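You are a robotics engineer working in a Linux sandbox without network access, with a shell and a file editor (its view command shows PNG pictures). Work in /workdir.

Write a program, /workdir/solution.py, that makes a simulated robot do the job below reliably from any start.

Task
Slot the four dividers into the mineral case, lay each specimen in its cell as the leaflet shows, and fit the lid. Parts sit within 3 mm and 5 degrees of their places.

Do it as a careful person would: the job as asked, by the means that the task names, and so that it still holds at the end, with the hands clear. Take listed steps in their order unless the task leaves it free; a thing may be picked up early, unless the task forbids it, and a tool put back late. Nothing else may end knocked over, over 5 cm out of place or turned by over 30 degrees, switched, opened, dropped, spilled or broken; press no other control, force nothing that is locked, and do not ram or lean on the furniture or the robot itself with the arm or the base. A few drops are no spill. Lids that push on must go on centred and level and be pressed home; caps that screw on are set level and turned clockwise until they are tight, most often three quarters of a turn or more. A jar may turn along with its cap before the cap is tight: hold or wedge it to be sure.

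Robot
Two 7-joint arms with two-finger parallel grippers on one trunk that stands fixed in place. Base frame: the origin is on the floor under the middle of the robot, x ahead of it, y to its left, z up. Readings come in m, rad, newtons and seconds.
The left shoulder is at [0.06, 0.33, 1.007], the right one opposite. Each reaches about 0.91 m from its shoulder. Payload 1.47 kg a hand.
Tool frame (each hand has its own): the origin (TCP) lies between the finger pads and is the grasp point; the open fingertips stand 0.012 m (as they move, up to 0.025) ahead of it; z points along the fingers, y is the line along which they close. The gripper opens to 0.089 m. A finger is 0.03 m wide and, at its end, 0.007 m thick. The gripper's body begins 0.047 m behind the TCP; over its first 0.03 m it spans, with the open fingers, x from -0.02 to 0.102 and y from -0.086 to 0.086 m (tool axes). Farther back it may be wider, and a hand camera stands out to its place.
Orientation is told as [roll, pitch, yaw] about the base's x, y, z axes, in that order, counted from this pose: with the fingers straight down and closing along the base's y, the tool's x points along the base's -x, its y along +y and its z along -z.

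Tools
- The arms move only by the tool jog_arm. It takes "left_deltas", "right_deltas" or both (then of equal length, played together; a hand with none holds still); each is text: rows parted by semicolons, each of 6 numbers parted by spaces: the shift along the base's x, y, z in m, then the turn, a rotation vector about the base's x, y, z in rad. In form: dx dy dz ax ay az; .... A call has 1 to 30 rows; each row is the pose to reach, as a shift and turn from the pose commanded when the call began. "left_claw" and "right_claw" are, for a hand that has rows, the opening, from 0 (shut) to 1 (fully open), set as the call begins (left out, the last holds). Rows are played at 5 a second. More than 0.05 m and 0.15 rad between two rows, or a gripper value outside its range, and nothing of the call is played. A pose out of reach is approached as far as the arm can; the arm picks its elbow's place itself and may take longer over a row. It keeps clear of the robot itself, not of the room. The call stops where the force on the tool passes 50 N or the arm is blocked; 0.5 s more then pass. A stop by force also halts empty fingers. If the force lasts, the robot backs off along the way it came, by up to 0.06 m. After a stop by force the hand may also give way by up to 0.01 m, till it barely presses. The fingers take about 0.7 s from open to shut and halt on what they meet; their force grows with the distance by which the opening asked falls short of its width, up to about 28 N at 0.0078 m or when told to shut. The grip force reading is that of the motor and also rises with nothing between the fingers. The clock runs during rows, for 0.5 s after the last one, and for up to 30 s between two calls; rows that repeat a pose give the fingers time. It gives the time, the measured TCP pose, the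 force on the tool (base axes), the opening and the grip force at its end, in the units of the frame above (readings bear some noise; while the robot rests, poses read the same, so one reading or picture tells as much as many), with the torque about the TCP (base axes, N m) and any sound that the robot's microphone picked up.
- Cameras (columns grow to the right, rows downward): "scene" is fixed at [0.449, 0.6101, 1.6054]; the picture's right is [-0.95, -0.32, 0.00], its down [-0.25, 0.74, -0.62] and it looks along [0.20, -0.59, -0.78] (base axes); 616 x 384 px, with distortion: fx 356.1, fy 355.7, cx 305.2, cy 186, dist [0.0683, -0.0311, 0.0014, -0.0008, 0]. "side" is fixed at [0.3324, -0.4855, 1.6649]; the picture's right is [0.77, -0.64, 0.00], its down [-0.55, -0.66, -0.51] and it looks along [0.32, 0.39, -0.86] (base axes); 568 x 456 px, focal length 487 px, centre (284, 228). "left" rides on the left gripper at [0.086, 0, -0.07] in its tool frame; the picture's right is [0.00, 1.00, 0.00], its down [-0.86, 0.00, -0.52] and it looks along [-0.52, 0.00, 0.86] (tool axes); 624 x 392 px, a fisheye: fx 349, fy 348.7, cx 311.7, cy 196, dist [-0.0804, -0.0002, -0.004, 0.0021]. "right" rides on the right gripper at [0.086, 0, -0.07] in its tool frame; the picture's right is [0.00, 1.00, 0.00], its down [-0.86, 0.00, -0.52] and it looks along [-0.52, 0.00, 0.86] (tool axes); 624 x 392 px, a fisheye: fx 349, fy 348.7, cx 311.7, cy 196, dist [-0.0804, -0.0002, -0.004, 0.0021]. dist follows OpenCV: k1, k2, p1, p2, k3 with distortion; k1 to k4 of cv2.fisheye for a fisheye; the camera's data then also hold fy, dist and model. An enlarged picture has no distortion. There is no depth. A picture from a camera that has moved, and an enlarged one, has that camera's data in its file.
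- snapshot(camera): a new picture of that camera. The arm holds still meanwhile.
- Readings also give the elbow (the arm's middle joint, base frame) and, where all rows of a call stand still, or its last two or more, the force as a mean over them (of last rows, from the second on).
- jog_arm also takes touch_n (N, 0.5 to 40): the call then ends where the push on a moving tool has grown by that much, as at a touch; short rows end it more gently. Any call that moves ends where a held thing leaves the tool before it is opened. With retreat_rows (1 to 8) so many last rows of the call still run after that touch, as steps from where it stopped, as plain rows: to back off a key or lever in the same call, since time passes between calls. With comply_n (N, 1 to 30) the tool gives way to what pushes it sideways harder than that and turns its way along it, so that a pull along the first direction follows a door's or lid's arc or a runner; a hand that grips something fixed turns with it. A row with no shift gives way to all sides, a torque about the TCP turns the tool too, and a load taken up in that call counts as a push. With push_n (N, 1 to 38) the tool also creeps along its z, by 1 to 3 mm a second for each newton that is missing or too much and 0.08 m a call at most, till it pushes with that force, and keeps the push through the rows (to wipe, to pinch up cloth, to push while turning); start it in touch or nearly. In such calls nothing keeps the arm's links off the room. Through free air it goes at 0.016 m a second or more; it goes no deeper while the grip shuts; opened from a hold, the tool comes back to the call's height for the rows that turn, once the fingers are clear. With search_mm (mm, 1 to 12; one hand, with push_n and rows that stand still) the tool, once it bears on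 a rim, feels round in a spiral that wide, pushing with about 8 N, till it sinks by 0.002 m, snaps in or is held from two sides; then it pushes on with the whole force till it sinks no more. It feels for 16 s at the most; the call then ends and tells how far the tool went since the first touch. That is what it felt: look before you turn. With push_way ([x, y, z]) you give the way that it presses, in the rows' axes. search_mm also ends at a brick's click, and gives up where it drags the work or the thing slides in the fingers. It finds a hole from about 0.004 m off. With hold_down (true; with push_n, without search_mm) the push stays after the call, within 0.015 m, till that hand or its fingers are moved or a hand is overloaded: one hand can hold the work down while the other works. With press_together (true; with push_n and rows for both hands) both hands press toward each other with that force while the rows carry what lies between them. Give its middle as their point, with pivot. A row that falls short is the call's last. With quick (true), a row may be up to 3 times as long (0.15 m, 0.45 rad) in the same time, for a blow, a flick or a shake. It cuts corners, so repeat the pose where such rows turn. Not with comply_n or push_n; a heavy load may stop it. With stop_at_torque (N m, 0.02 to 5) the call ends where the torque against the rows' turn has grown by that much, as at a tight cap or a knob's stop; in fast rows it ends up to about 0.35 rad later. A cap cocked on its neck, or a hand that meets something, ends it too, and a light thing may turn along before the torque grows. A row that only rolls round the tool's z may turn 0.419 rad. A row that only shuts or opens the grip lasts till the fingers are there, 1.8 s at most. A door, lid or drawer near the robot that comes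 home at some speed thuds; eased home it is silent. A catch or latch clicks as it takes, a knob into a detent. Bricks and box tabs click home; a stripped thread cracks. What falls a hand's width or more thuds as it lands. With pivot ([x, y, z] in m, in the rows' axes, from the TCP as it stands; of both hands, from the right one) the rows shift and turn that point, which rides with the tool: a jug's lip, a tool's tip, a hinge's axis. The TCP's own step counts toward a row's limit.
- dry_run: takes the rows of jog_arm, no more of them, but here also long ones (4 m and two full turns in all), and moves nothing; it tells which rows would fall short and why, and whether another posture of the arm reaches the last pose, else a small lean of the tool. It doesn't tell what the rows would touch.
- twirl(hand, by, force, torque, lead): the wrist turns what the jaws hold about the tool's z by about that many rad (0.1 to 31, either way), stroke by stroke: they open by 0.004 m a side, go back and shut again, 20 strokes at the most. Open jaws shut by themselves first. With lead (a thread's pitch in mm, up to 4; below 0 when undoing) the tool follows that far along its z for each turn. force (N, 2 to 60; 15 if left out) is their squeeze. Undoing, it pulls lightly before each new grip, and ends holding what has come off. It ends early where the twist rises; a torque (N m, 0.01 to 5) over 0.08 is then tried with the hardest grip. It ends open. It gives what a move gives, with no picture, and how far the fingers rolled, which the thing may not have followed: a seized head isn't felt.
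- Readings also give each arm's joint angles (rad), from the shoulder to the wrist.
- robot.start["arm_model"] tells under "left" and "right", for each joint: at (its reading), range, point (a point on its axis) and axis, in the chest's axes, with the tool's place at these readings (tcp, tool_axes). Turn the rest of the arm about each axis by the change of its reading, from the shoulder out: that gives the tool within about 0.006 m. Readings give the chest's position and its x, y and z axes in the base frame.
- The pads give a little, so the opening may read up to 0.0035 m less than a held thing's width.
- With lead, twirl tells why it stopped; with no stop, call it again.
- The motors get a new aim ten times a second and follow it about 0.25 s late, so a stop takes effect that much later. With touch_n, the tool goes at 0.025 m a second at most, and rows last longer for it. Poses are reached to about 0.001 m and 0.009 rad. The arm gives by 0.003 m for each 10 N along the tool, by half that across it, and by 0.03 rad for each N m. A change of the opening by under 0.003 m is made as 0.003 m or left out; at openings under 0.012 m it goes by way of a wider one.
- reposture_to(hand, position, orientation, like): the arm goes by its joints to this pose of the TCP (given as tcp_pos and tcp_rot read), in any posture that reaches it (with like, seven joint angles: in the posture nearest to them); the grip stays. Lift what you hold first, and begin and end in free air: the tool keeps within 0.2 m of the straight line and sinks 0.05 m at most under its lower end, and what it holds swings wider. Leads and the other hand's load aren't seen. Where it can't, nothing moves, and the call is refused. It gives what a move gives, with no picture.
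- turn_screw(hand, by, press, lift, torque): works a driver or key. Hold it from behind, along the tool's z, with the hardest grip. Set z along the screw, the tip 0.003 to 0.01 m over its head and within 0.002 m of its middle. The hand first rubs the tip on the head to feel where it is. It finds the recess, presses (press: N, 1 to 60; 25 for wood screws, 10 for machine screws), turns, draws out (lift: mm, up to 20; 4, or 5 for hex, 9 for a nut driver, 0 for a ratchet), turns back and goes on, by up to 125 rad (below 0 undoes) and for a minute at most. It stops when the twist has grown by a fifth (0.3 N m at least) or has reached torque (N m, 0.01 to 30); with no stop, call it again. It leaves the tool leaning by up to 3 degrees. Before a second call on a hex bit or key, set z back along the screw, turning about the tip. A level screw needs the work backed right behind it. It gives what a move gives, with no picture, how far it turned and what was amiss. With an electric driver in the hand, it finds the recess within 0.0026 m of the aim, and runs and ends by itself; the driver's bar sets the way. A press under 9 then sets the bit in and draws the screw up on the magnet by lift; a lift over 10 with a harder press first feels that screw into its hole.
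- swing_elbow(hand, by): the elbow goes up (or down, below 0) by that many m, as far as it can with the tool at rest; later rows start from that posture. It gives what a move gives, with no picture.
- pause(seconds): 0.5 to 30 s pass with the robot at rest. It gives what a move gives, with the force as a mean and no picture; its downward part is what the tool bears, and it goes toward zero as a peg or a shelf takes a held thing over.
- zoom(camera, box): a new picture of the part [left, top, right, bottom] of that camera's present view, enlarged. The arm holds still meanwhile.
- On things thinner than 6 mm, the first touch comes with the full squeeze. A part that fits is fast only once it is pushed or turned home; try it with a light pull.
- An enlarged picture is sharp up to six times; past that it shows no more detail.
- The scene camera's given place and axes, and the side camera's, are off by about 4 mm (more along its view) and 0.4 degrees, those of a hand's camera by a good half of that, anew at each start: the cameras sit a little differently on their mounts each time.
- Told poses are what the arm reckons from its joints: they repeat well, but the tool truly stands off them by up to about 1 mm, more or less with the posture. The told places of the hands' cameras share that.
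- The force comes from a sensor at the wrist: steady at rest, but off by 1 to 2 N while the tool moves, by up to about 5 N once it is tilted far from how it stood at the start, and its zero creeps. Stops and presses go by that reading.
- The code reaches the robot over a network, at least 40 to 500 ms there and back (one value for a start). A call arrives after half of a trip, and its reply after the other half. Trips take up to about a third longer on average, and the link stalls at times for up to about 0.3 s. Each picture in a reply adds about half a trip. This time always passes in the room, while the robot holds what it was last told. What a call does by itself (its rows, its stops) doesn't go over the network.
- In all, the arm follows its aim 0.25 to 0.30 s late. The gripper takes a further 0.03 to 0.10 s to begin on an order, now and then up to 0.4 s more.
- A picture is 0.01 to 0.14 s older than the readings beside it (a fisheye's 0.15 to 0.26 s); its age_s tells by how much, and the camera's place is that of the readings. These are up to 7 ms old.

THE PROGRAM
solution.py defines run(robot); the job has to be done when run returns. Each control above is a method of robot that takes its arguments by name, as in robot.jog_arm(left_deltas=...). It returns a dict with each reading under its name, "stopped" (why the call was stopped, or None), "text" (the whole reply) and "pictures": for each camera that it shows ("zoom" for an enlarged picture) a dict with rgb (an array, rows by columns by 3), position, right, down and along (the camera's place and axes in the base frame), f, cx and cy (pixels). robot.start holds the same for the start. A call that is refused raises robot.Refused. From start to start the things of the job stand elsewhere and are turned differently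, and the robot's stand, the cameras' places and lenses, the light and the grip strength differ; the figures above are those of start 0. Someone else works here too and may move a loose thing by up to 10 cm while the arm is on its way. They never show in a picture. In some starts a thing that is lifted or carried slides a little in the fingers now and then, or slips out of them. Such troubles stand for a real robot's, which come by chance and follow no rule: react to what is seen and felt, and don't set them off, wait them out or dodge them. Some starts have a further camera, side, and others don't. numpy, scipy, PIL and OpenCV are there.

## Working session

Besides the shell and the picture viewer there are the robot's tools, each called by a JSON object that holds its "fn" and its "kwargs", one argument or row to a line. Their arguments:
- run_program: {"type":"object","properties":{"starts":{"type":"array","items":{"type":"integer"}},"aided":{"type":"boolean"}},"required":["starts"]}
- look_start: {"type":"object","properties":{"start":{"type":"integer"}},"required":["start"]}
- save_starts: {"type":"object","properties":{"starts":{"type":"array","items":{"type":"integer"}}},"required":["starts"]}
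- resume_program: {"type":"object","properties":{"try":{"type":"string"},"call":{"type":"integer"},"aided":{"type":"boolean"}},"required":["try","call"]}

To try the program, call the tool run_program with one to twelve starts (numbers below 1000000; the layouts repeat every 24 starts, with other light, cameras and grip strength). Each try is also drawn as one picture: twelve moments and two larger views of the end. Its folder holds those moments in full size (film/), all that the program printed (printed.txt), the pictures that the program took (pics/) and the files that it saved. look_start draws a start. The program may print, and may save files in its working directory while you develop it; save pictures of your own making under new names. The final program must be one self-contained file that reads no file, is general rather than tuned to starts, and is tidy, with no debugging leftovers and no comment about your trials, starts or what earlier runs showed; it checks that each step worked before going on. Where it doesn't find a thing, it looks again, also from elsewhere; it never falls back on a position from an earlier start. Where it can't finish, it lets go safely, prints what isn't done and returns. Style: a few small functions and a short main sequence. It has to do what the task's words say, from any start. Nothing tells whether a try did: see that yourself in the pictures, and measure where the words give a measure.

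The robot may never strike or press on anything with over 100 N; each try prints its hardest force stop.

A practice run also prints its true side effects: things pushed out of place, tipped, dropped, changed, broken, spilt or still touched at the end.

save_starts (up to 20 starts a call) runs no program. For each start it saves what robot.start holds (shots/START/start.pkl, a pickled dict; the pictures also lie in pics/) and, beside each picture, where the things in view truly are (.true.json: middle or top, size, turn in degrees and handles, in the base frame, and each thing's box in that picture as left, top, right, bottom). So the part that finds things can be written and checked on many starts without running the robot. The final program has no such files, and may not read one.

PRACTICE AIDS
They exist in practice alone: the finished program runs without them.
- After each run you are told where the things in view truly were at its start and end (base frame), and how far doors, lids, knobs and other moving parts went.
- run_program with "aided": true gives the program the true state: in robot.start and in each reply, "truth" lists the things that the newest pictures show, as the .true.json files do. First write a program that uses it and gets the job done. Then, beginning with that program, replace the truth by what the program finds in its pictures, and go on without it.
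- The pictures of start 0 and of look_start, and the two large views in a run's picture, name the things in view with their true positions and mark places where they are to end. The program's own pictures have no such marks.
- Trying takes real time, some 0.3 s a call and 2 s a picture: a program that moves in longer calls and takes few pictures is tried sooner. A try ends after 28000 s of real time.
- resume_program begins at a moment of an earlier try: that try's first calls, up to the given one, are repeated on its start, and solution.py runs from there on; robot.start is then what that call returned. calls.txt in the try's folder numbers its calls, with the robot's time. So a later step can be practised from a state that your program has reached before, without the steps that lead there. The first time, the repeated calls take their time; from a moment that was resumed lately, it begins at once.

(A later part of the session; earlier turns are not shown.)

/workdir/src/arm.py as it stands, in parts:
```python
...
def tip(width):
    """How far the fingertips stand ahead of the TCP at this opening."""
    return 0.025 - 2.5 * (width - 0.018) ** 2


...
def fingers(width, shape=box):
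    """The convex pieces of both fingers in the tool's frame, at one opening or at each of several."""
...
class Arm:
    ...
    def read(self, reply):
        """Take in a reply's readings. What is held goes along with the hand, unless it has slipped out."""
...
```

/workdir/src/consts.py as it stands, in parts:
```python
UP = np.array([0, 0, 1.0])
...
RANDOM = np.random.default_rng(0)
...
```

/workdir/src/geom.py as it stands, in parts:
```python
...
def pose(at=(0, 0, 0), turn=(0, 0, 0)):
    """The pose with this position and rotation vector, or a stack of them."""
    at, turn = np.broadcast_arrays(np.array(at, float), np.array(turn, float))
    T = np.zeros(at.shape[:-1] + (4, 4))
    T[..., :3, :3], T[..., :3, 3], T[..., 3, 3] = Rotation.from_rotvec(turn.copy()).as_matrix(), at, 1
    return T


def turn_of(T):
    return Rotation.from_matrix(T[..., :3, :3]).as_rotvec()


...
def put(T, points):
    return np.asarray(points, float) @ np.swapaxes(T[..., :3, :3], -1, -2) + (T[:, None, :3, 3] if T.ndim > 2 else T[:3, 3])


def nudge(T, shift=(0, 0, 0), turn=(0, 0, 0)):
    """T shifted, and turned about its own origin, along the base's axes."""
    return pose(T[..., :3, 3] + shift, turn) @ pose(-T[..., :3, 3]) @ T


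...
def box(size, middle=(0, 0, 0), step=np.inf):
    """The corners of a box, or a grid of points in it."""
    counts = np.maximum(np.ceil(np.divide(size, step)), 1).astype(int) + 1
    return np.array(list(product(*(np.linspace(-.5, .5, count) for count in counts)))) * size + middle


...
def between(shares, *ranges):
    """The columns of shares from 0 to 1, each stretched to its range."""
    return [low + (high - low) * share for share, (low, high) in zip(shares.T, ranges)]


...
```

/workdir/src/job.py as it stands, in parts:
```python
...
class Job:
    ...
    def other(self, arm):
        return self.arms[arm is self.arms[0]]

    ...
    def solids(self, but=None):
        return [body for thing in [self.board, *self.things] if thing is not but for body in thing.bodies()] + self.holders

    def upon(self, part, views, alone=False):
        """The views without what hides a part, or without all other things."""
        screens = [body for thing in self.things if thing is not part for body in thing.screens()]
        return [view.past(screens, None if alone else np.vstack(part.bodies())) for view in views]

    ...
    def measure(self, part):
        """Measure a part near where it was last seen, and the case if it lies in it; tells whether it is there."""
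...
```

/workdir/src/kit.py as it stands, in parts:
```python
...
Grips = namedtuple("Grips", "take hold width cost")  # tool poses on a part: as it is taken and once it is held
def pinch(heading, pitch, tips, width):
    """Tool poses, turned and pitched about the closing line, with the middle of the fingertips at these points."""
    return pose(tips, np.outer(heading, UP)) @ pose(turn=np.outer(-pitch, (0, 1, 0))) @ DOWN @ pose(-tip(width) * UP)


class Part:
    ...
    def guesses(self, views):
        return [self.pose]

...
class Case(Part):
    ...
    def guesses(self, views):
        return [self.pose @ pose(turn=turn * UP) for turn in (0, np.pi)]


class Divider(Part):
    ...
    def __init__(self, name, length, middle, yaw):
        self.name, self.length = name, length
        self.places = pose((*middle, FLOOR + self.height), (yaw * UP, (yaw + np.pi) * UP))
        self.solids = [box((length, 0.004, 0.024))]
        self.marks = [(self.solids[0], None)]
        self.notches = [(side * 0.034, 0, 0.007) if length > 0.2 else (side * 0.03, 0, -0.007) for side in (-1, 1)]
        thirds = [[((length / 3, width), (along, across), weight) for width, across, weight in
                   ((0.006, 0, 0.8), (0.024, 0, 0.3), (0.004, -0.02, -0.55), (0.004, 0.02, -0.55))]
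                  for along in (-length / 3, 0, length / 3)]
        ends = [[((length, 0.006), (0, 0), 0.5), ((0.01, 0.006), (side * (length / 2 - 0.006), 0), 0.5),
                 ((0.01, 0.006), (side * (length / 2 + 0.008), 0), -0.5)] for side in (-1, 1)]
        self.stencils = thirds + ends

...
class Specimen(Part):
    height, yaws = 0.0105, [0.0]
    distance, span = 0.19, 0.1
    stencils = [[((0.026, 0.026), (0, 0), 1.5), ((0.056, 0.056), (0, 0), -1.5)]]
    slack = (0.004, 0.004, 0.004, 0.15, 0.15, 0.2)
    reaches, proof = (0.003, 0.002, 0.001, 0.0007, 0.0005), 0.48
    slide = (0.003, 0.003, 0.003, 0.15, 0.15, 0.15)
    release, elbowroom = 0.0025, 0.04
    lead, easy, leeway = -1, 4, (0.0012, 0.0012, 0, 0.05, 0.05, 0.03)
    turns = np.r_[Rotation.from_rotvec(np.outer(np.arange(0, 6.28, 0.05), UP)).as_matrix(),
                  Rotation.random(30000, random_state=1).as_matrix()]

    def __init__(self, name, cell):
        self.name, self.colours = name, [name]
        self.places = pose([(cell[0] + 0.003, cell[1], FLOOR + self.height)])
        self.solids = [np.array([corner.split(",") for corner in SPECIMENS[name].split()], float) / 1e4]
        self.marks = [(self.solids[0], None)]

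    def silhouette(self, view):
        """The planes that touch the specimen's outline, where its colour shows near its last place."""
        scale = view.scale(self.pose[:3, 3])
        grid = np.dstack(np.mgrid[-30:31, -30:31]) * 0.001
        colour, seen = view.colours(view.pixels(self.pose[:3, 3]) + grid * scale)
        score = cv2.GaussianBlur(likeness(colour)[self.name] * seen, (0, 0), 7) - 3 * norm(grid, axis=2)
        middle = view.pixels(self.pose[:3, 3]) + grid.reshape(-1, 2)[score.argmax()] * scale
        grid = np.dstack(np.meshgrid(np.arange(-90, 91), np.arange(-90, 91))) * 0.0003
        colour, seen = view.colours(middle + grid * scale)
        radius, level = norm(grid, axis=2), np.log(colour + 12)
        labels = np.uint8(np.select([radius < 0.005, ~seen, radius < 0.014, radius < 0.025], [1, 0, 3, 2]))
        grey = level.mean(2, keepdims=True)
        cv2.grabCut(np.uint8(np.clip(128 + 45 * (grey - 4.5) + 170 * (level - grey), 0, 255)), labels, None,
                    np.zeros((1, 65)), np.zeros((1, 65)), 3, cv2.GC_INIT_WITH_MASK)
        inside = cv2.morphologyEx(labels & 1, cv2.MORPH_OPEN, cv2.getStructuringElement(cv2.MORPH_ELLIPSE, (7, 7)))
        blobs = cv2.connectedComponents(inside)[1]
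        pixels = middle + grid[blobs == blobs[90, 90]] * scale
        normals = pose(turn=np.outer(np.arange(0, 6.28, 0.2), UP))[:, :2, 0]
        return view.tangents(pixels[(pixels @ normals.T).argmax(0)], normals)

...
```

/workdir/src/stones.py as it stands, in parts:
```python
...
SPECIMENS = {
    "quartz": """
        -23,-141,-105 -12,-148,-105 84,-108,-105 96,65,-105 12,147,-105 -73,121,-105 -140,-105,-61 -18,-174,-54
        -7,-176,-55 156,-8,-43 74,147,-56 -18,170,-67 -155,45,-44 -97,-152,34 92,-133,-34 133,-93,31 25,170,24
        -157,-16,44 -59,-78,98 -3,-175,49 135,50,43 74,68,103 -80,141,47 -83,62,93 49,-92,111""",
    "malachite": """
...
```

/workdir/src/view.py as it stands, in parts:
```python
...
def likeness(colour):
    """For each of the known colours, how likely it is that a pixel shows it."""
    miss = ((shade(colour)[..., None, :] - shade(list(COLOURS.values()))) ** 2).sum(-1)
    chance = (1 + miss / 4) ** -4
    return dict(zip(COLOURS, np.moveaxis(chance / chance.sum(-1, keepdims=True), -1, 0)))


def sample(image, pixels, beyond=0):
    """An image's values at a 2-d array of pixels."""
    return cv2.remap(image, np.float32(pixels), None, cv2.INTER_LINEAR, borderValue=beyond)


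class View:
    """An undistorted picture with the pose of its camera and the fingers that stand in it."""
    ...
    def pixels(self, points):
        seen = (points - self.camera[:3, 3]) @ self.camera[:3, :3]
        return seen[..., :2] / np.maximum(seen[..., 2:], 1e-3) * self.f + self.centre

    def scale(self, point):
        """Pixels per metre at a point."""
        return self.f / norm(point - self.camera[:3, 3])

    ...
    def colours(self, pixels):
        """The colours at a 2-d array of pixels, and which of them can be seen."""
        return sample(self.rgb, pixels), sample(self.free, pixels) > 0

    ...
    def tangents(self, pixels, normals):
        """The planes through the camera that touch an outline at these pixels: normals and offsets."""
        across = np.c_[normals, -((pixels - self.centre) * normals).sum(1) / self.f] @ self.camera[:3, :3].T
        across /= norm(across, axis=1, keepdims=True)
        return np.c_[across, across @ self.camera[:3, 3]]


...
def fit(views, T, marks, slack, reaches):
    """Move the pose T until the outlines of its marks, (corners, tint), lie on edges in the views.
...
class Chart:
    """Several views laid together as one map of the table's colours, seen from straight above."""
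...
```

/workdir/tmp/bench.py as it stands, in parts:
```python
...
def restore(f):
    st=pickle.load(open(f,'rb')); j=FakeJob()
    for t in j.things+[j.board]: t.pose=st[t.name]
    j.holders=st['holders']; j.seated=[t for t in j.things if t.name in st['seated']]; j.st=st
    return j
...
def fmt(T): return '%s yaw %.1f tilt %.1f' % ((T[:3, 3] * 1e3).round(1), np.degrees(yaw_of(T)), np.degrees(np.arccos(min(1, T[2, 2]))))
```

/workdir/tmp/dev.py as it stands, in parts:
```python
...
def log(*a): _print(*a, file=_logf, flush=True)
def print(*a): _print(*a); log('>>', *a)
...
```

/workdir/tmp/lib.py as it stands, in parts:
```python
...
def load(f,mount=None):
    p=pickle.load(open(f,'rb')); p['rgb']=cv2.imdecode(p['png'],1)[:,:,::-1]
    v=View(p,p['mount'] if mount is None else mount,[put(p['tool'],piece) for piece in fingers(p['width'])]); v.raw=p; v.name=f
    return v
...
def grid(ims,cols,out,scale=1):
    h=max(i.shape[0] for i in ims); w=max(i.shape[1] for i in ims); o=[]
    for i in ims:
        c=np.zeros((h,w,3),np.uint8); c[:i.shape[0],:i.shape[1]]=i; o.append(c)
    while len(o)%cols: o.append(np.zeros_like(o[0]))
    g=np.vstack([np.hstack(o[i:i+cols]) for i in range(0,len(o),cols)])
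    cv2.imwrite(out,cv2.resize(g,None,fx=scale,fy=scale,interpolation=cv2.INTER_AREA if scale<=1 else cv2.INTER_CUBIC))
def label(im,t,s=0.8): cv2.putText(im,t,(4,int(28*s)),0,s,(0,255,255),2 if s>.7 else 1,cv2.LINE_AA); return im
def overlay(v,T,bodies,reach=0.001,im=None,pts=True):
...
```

```bash
cd /workdir && sed -i 's/j.seated=\[t for t in j.things if t.name in st\[.seated.\]\]/j.seated={t:inv(j.case.pose)@t.pose for t in j.things if t.name in st["seated"]}/' tmp/bench.py && cat > tmp/s1.py <<'EOF'
exec(open('/workdir/tmp/bench.py').read())
j=restore('/workdir/runs/017_start5/state_0128.pk'); part=j.specimens[1]
views=j.upon(part,[load(f) for n in (126,127,128) for f in glob.glob(f'/workdir/runs/017_start5/{n}_*.pkl')])
ims=[]
_t=View.tangents
def t(self,p,n):
    self.sil=p; return _t(self,p,n)
View.tangents=t
G=part.guesses(views); sil=[v.sil for v in views]
for T in G:
    F,s=fit(views,T,part.marks,part.slack,part.reaches); print(fmt(T),'->',fmt(F),'%.2f'%s)
T,s=part.measure(views)
for v,p in zip(views,sil):
    im=overlay(v,T,part.marks)
    for q in p: cv2.circle(im,tuple(q.astype(int)),4,(255,255,0),1)
    ims.append(im)
grid(ims,3,'/workdir/tmp/v1.png',0.85)
EOF
python3 tmp/s1.py
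```

```text
[725.    6.3 779.2] yaw 61.9 tilt 51.6 -> [724.7   5.7 778.9] yaw 61.2 tilt 56.4 0.31
[720.2   3.8 772.6] yaw -87.8 tilt 0.0 -> [720.3   3.7 771.6] yaw -87.2 tilt 5.7 0.32
[720.2   3.8 772.5] yaw -90.7 tilt 0.0 -> [720.4   3.7 771.7] yaw -87.1 tilt 4.3 0.34
[718.6   3.5 772.9] yaw -73.7 tilt 71.1 -> [718.7   3.2 773.3] yaw -71.7 tilt 71.4 0.28
[718.7   3.6 772.8] yaw -84.2 tilt 77.7 -> [719.6   2.8 773.9] yaw -74.9 tilt 83.0 0.31
[720.4   2.5 772.7] yaw -29.0 tilt 74.6 -> [719.7   2.  773.1] yaw -27.3 tilt 75.2 0.28
[719.7   5.1 771.9] yaw 176.7 tilt 87.8 -> [718.8   5.7 773.6] yaw 177.5 tilt 87.9 0.33
[720.    4.5 771.6] yaw 5.2 tilt 134.3 -> [720.4   4.3 771.7] yaw -8.0 tilt 141.0 0.30
[720.8   5.2 773.3] yaw -43.0 tilt 52.4 -> [720.7   5.4 773.1] yaw -44.3 tilt 48.2 0.27
[719.3   5.2 771.7] yaw 50.7 tilt 62.9 -> [718.8   5.5 771.4] yaw 51.9 tilt 63.3 0.28
[719.3   5.2 771.3] yaw 54.9 tilt 59.7 -> [719.1   5.4 770.7] yaw 57.2 tilt 59.2 0.25
```

View /workdir/tmp/v1.png

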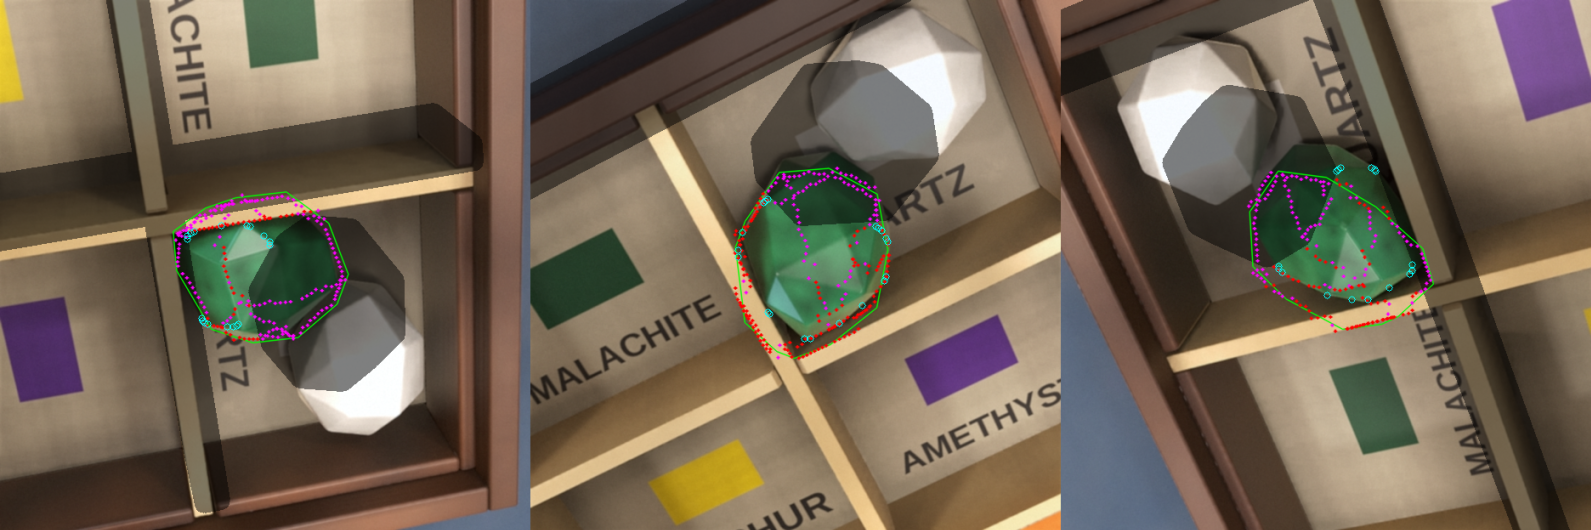

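```bash
cd /workdir && python3 - <<'EOF'
exec(open('/workdir/tmp/bench.py').read())
for n in (120,124,125,126,128):
    v=load(glob.glob(f'/workdir/runs/017_start5/{n}_*.pkl')[0]); t=v.raw['truth']; t=t.get('things',[]) if isinstance(t,dict) else t
    print(n,[(x['name'][:9],x['centre'],x['yaw']) for x in t if abs(x['centre'][1])<.1])
print(fmt(restore('/workdir/runs/017_start5/state_0128.pk').case.pose))
EOF
awk '/INSTALL near long/{p=1} /INSTALL right short/{p=0} p' runs/017_start5/log.txt | grep '^MEAS\|feel [26]\|^SIGHT\|^ROUTE\|PUT' | cut -c1-190
```

```text
120 [('mineral c', [0.675, 0.056, 0.767], -90.0), ('long divi', [0.646, 0.056, 0.768], 90.0), ('short div', [0.676, 0.022, 0.768], -180.0), ('long divi', [0.706, 0.056, 0.768], -90.0), ('short div', [0.676, 0.09, 0.768], 180.0), ('malachite', [0.725, 0.006, 0.778], -40.0), ('quartz sp', [0.745, -0.021, 0.767], -89.0), ('blue craf', [0.684, 0.055, 0.748], -90.0)]
124 [('mineral c', [0.675, 0.056, 0.767], -90.0), ('long divi', [0.646, 0.056, 0.768], 90.0), ('short div', [0.676, 0.022, 0.768], -180.0), ('long divi', [0.706, 0.056, 0.768], -90.0), ('short div', [0.676, 0.09, 0.768], 180.0), ('malachite', [0.725, 0.006, 0.778], -40.0), ('quartz sp', [0.745, -0.021, 0.767], -89.0), ('blue craf', [0.684, 0.055, 0.748], -90.0)]
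125 [('mineral c', [0.675, 0.056, 0.767], -90.0), ('long divi', [0.646, 0.056, 0.768], 90.0), ('short div', [0.676, 0.022, 0.768], -180.0), ('long divi', [0.706, 0.056, 0.768], -90.0), ('short div', [0.676, 0.09, 0.768], 180.0), ('malachite', [0.725, 0.006, 0.778], -40.0), ('quartz sp', [0.745, -0.021, 0.767], -89.0), ('blue craf', [0.684, 0.055, 0.748], -90.0)]
126 [('mineral c', [0.675, 0.052, 0.767], -91.0), ('long divi', [0.646, 0.053, 0.768], 89.0), ('short div', [0.675, 0.018, 0.768], 179.0), ('long divi', [0.705, 0.052, 0.768], -91.0), ('short div', [0.676, 0.086, 0.768], 179.0), ('malachite', [0.725, 0.002, 0.772], -35.0), ('quartz sp', [0.745, -0.027, 0.767], -90.0), ('blue craf', [0.684, 0.055, 0.748], -90.0)]
128 [('mineral c', [0.675, 0.052, 0.767], -91.0), ('long divi', [0.646, 0.053, 0.768], 89.0), ('short div', [0.675, 0.018, 0.768], 179.0), ('long divi', [0.705, 0.052, 0.768], -91.0), ('short div', [0.676, 0.086, 0.768], 179.0), ('malachite', [0.725, 0.002, 0.772], -35.0), ('quartz sp', [0.745, -0.027, 0.767], -90.0), ('blue craf', [0.684, 0.055, 0.748], -90.0)]
[676.   55.8 748. ] yaw 0.2 tilt 0.0
MEASURE left short divider True [ 809.9 -209.5  760.4] yaw -89.8 tilt 0.4 TRUE [0.81, -0.21, 0.76] yaw 0.0 tilt 0  (2s)
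ROUTE left short divider right seat cost 3.0 w 4.0+22.9 take [1.59 0.18 0.23] hold [0.   0.22 0.  ] (2s)
SIGHT left short divider True [675.3  89.5 815.1] yaw -180.0 tilt 1.3 TRUE [0.676, 0.089, 0.815] yaw -90.0 tilt 1 (1s)
  feel 2N left 32.6 (0s)
SIGHT left short divider True [676.2  89.6 814.9] yaw 180.0 tilt 0.2 TRUE [0.676, 0.089, 0.815] yaw 270.0 tilt 0 (1s)
  feel 2N left 32.3 (0s)
SIGHT left short divider True [675.3  89.  814.7] yaw -180.0 tilt 0.2 TRUE [0.676, 0.089, 0.815] yaw 270.0 tilt 0 (0s)
  feel 2N left 32.1 (0s)
SIGHT left short divider True [675.   89.4 815.8] yaw 180.0 tilt 0.2 TRUE [0.676, 0.089, 0.816] yaw 270.0 tilt 0 (1s)
  feel 2N left 32.1 (0s)
SIGHT left short divider True [675.3  88.9 815.9] yaw 180.0 tilt 0.3 TRUE [0.676, 0.089, 0.816] yaw 270.0 tilt 1 (1s)
  feel 2N left 32.1 (0s)
SIGHT left short divider True [675.2  88.8 816. ] yaw 180.0 tilt 0.2 TRUE [0.675, 0.089, 0.816] yaw 270.0 tilt 0 (1s)
  feel 2N left 32.0 (0s)
SIGHT left short divider True [675.4  88.8 815.9] yaw 180.0 tilt 0.2 TRUE [0.675, 0.089, 0.816] yaw 270.0 tilt 0 (1s)
  feel 2N left 32.1 (0s)
SIGHT left short divider True [676.   89.  815.6] yaw 180.0 tilt 0.2 TRUE [0.676, 0.089, 0.815] yaw 270.0 tilt 0 (1s)
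  feel 2N left 2.5 (0s)
  feel 6N left 7.4 (0s)
MEASURE left short divider True [675.7  89.4 768. ] yaw 179.6 tilt 0.5 TRUE [0.676, 0.089, 0.768] yaw 270.0 tilt 0 off [ 0.2 -0.2 -0.5] mm [-0.5  0.  -0.2] deg (2s)
MEASURE right short divider True [ 768.  -210.   760.7] yaw -89.9 tilt 0.4 TRUE [0.768, -0.21, 0.76] yaw 0.0 tilt 0  (2s)
ROUTE right short divider right seat cost 0.9 w 4.0+22.3 take [1.58 0.03 0.24] hold [-0.    0.24 -0.  ] (3s)
SIGHT right short divider True [675.6  21.4 815. ] yaw 179.9 tilt 0.0 TRUE [0.676, 0.021, 0.814] yaw 270.0 tilt 0 (1s)
  feel 2N left 32.3 (0s)
SIGHT right short divider True [675.5  21.2 815.1] yaw 179.9 tilt 0.1 TRUE [0.676, 0.021, 0.815] yaw 270.0 tilt 0 (1s)
  feel 2N left 32.5 (0s)
SIGHT right short divider True [676.   21.4 815.3] yaw 179.9 tilt 0.1 TRUE [0.676, 0.021, 0.815] yaw 270.0 tilt 0 (0s)
  feel 2N left 2.8 (0s)
  feel 6N left 7.8 (0s)
MEASURE right short divider True [675.7  21.6 768.2] yaw 179.9 tilt 0.3 TRUE [0.676, 0.021, 0.768] yaw 270.0 tilt 0 off [ 0.2 -0.2 -0.3] mm [-0.3 -0.   0. ] deg (2s)
```

```bash
cd /workdir && cat > tmp/s2.py <<'EOF'
exec(open('/workdir/tmp/bench.py').read())
def chart(run,a):
    vs=[load(glob.glob(f'/workdir/runs/{run}/{n:03d}_*.pkl')[0]) for n in range(a,a+6)]; assert all('sweep' in v.name for v in vs)
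    return Chart(vs),vs
ims=[]
c,vs=chart('017_start5',129); ims.append(np.uint8(255*c.maps['malachite'])); ims.append(np.uint8(255*c.maps['quartz']))
import subprocess
print(subprocess.getoutput('ls /workdir/runs/017_start6/*sweep* | tail -12'))
a=int(os.path.basename(sorted(glob.glob('/workdir/runs/017_start6/*sweep*'))[6])[:3])
c,vs=chart('017_start6',a)
for n in SPECIMENS: ims.append(np.uint8(255*c.maps[n]))
names=['mal5','qu5']+list(SPECIMENS)
ims=[label(cv2.cvtColor(np.ascontiguousarray(i[::-1,::-1][:,120:500]),cv2.COLOR_GRAY2BGR),n) for i,n in zip(ims,names)]
v=vs[2]; col,_=v.colours(v.pixels(Chart.cells)); ims.append(np.uint8(col[::-1,::-1,::-1][:,120:500]))
grid(ims,4,'/workdir/tmp/v1.png',1)
EOF
python3 tmp/s2.py
```

```text
/workdir/runs/017_start6/252_sweep.pkl
/workdir/runs/017_start6/253_sweep.pkl
/workdir/runs/017_start6/254_sweep.pkl
/workdir/runs/017_start6/255_sweep.pkl
/workdir/runs/017_start6/256_sweep.pkl
/workdir/runs/017_start6/257_sweep.pkl
/workdir/runs/017_start6/265_sweep.pkl
/workdir/runs/017_start6/266_sweep.pkl
/workdir/runs/017_start6/267_sweep.pkl
/workdir/runs/017_start6/268_sweep.pkl
/workdir/runs/017_start6/269_sweep.pkl
/workdir/runs/017_start6/270_sweep.pkl
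```

View /workdir/tmp/v1.png

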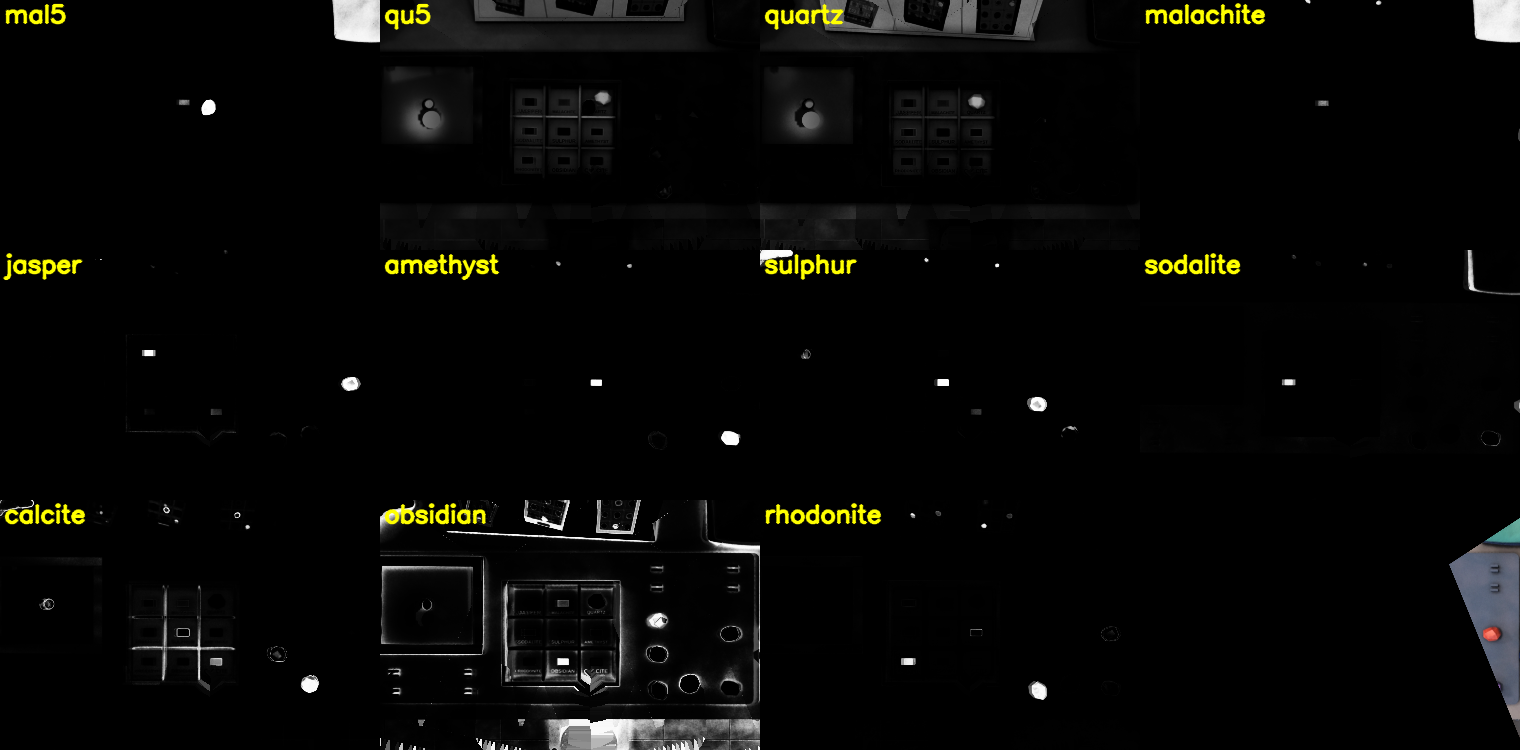

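```bash
cd /workdir && cp -r src old/src3 && python3 - <<'EOF'
def sub(f,*pairs):
    s=open(f).read()
    for a,b in zip(pairs[::2],pairs[1::2]):
        assert s.count(a)==1,(f,a,s.count(a)); s=s.replace(a,b)
    open(f,'w').write(s)

k=open('/workdir/src/kit.py').read()
a=k.index('    def silhouette(self, view):')
k=k[:a]+'''    def middle(self, views):
        """The point near its last place about which all views show most of its colour."""
        shifts, scores = box((0.08, 0.08, 0.03), step=0.002)[None], []
        for view in views:
            like = cv2.GaussianBlur(likeness(view.rgb[::4, ::4])[self.name], (0, 0), 0.0018 * view.scale(self.pose[:3, 3]))
            scores.append(sample(like, view.pixels(self.pose[:3, 3] + shifts) / 4))
        return self.pose[:3, 3] + shifts[0, np.argmax(np.mean(np.sqrt(scores), 0) - 2 * norm(shifts, axis=2))]

    def silhouette(self, view, middle):
        """The planes that touch the specimen's outline about its middle, where that is not hidden."""
        grid = np.dstack(np.meshgrid(np.arange(-90, 91), np.arange(-90, 91))) * 0.0003
        pixels = view.pixels(middle) + grid * view.scale(middle)
        colour, seen = view.colours(pixels)
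        radius, level = norm(grid, axis=2), np.log(colour + 12)
        labels = np.uint8(np.select([radius < 0.005, ~seen, radius < 0.014, radius < 0.025], [1, 0, 3, 2]))
        grey = level.mean(2, keepdims=True)
        cv2.grabCut(np.uint8(np.clip(128 + 45 * (grey - 4.5) + 170 * (level - grey), 0, 255)), labels, None,
                    np.zeros((1, 65)), np.zeros((1, 65)), 3, cv2.GC_INIT_WITH_MASK)
        inside = cv2.morphologyEx(labels & 1, cv2.MORPH_OPEN, cv2.getStructuringElement(cv2.MORPH_ELLIPSE, (7, 7)))
        blobs = cv2.connectedComponents(inside)[1]
        blob, normals = blobs == blobs[90, 90], pose(turn=np.outer(np.arange(0, 6.28, 0.2), UP))[:, :2, 0]
        outmost = (pixels[blob] @ normals.T).argmax(0)
        shown = cv2.erode(np.uint8(seen), np.ones((7, 7)))[blob][outmost] > 0
        return view.tangents(pixels[blob][outmost], normals)[shown]

    def guesses(self, views):
        """The last pose, and the turns of the specimen that best fill its silhouettes."""
        middle = self.middle(views)
        planes = np.vstack([self.silhouette(view, middle) for view in views])
        across, offset = planes[:, :3], planes[:, 3] - planes[:, :3] @ middle
        gaps = offset - np.vstack([(across @ turns @ self.solids[0].T).max(2) for turns in np.array_split(self.turns, 20)])
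        shifts = gaps @ across @ inv(across.T @ across + 0.02 * np.eye(3))
        miss = np.minimum(abs(gaps - shifts @ across.T), 0.001).sum(1)
        best = np.r_[np.argsort(miss[:126])[:2], np.argsort(miss)[:8]]
        return [self.pose, *pose(middle + shifts[best], Rotation.from_matrix(self.turns[best]).as_rotvec())]

    def grips(self, start, shares):
        """Grips from all sides, best where the pads meet it well behind their tips, at places opposite each other."""
        heading, pitch, roll, aside, depth = between(shares, (-3.3, 3.3), (-0.6, 1.05), (-0.45, 0.45), (-0.009, 0.009), (0, 0.014))
        turns = pose(turn=turn_of(inv(start))) @ pinch(heading, pitch, (0, 0, 0), 0) @ pose(turn=np.outer(roll, (1, 0, 0)))
        points = self.ridges @ turns[:, :3, :3]
        across, padded = points[..., 1], points[..., 2] < depth[:, None] - 0.004
        weights = [(padded * np.exp(side * across / 0.0003))[..., None] for side in (-1, 1)]
        near, far = [(weight * points).sum(1) / weight.sum(1) for weight in weights]
        width, turns[:, :3, 3] = np.ptp(across, axis=1), 0
        holds = turns @ pose(np.c_[(near + far)[:, 0] / 2 + aside, across.max(1) - width / 2, depth - tip(width)])
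        lowest = put(holds, np.concatenate(fingers(width), 1))[..., 2].min(1) + self.height
        missed = width - np.ptp(padded * across, axis=1)
        costs = (norm((far - near)[:, ::2], axis=1) / 0.008) ** 2 + (missed / 0.0007) ** 2 + 40 * abs(aside)
        return Grips(holds, holds, width, costs + 800 * np.maximum(0.002 - lowest, 0) * (start[2, 2] > 0.7))
'''
open('/workdir/src/kit.py','w').write(k)
sub('/workdir/src/kit.py',
'''        self.marks = [(self.solids[0], None)]

    def middle''','''        self.marks = [(self.solids[0], None)]
        ends = np.unique(np.sort(ConvexHull(self.solids[0]).simplices[:, [0, 1, 1, 2, 2, 0]].reshape(-1, 2)), axis=0)
        self.ridges = np.r_[self.solids[0], np.vstack(np.array([(1, 3), (2, 2), (3, 1)]) / 4 @ self.solids[0][ends])]

    def screens(self):
        return []

    def middle''',
'(0.0012, 0.0012, 0, 0.05, 0.05, 0.03)','(0.0015, 0.0015, 0, 0.05, 0.05, 0.03)')
EOF
sed -i 's/^G=part.guesses(views)/j.settle(j.case,pose((.6755,.052,0),(0,0,-.015))); views=j.upon(part,[load(v.name) for v in views]); G=part.guesses(views)/' tmp/s1.py; python3 tmp/s1.py; cat tmp/b1.py
```

```text
[725.    6.3 779.2] yaw 61.9 tilt 51.6 -> [724.4   5.5 778.6] yaw 62.1 tilt 50.2 0.26
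[723.2   1.  768.4] yaw -130.8 tilt 0.0 -> [722.8   0.9 768.7] yaw -131.2 tilt 3.9 0.28
[723.2   1.1 768.5] yaw -133.7 tilt 0.0 -> [722.9   1.  768.9] yaw -134.1 tilt 3.6 0.26
[725.1  -0.4 773.3] yaw 31.6 tilt 55.4 -> [725.2  -0.7 772.7] yaw 32.0 tilt 57.8 0.28
[723.4   1.2 770.8] yaw -158.6 tilt 134.0 -> [723.4   1.4 770.4] yaw -161.0 tilt 136.3 0.28
[723.4   1.1 770.3] yaw -167.3 tilt 135.8 -> [723.6   1.2 769.8] yaw -172.2 tilt 135.8 0.28
[724.9  -0.  773.1] yaw 25.9 tilt 49.1 -> [725.    0.  772.9] yaw 29.4 tilt 47.7 0.25
[725.1  -1.6 770.5] yaw 18.3 tilt 74.5 -> [725.2  -1.8 771.2] yaw 17.6 tilt 72.1 0.25
[724.9  -1.4 770.7] yaw 21.1 tilt 68.6 -> [724.9  -1.6 770.6] yaw 20.2 tilt 69.8 0.30
[723.8  -0.8 769.3] yaw 141.7 tilt 98.2 -> [724.   -1.6 768.4] yaw 142.6 tilt 103.2 0.29
[724.1  -1.2 769.6] yaw 4.5 tilt 94.0 -> [724.8  -1.4 769.4] yaw 8.8 tilt 98.0 0.26
exec(open('/workdir/tmp/bench.py').read())
for run in sys.argv[1:]:
  for j,part,views,tr,n in cases(run,Specimen):
    if tr is None or norm(np.array(tr['centre'])-part.pose[:3,3])>0.02: continue
    truth=pose(tr['centre'],np.radians(tr['yaw']+90)*UP)
    part.pose=pose(np.array(tr['centre'])+RANDOM.normal(size=3)*0.002)
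    v=j.upon(part,views); t0=time.time()
    fits=[fit(v,T,part.marks,part.slack,part.reaches) for T in part.guesses(v)[1:]+[truth]]
    good=[s for T,s in fits[:-1] if apart(T,truth)[1]<0.12]; bad=[s for T,s in fits if apart(T,truth)[1]>=0.12]
    T,s=fits[-1]
    print(n,part.name[:6],'in' if j.inside(truth) else '  ','true %.2f'%s,'found %.2f'%max(good+[0]),'false %.2f'%max(bad+[0]),((T-truth)[:3,3]*1e3).round(1),np.degrees(turn_of(T@inv(truth))).round(1),tr.get('tilt'),'%.1fs'%(time.time()-t0))
```

```bash
cd /workdir && cat >> tmp/s1.py <<'EOF'
best=max((fit(views,nudge(pose((.725,.002,.772))@pose(turn=turn_of(part.pose)),turn=RANDOM.normal(size=3)*.1),part.marks,part.slack,part.reaches) for _ in range(30)),key=lambda x:x[1])
T=best[0]; print('best near truth',fmt(T),best[1])
mid=part.middle(views); print(mid)
for v in views:
    im=overlay(v,T,part.marks); pl=part.silhouette(v,mid)
    print(((pl[:,3]-(pl[:,:3]@put(T,part.solids[0]).T).max(1))*1e3).round(1))
    ims.append(im)
grid(ims,3,'/workdir/tmp/v1.png',0.85)
EOF
python3 tmp/s1.py | tail -5
```

```text
best near truth [724.8   1.9 772.6] yaw 66.0 tilt 47.2 0.785377358490566
[0.72496856 0.0022689  0.77620112]
[-0.7 -0.7 -0.6 -0.5 -0.1 -0.2 -0.4 -0.4 -0.7 -1.2 -1.  -1.2 -1.3 -1.1 -0.6 -0.6 -0.7 -0.6]
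[-0.2 -0.1 -0.3 -0.3 -0.  -0.2 -0.4 -0.8 -5.6 -4.7 -3.1 -1.4 -2.4 -4.  -3.9 -1.9 -0.2 -0.2 -0.1 -0.1 -0.4 -0.5 -0.4 -0.4 -0.4]
[-7.1 -8.1 -8.9 -0.5 -0.  -0.2 -0.3 -0.3 -0.1 -0.1 -0.1 -0.4 -0.6 -0.6 -0.5  0.  -0.2 -0.2 -0.1 -0.2]
```

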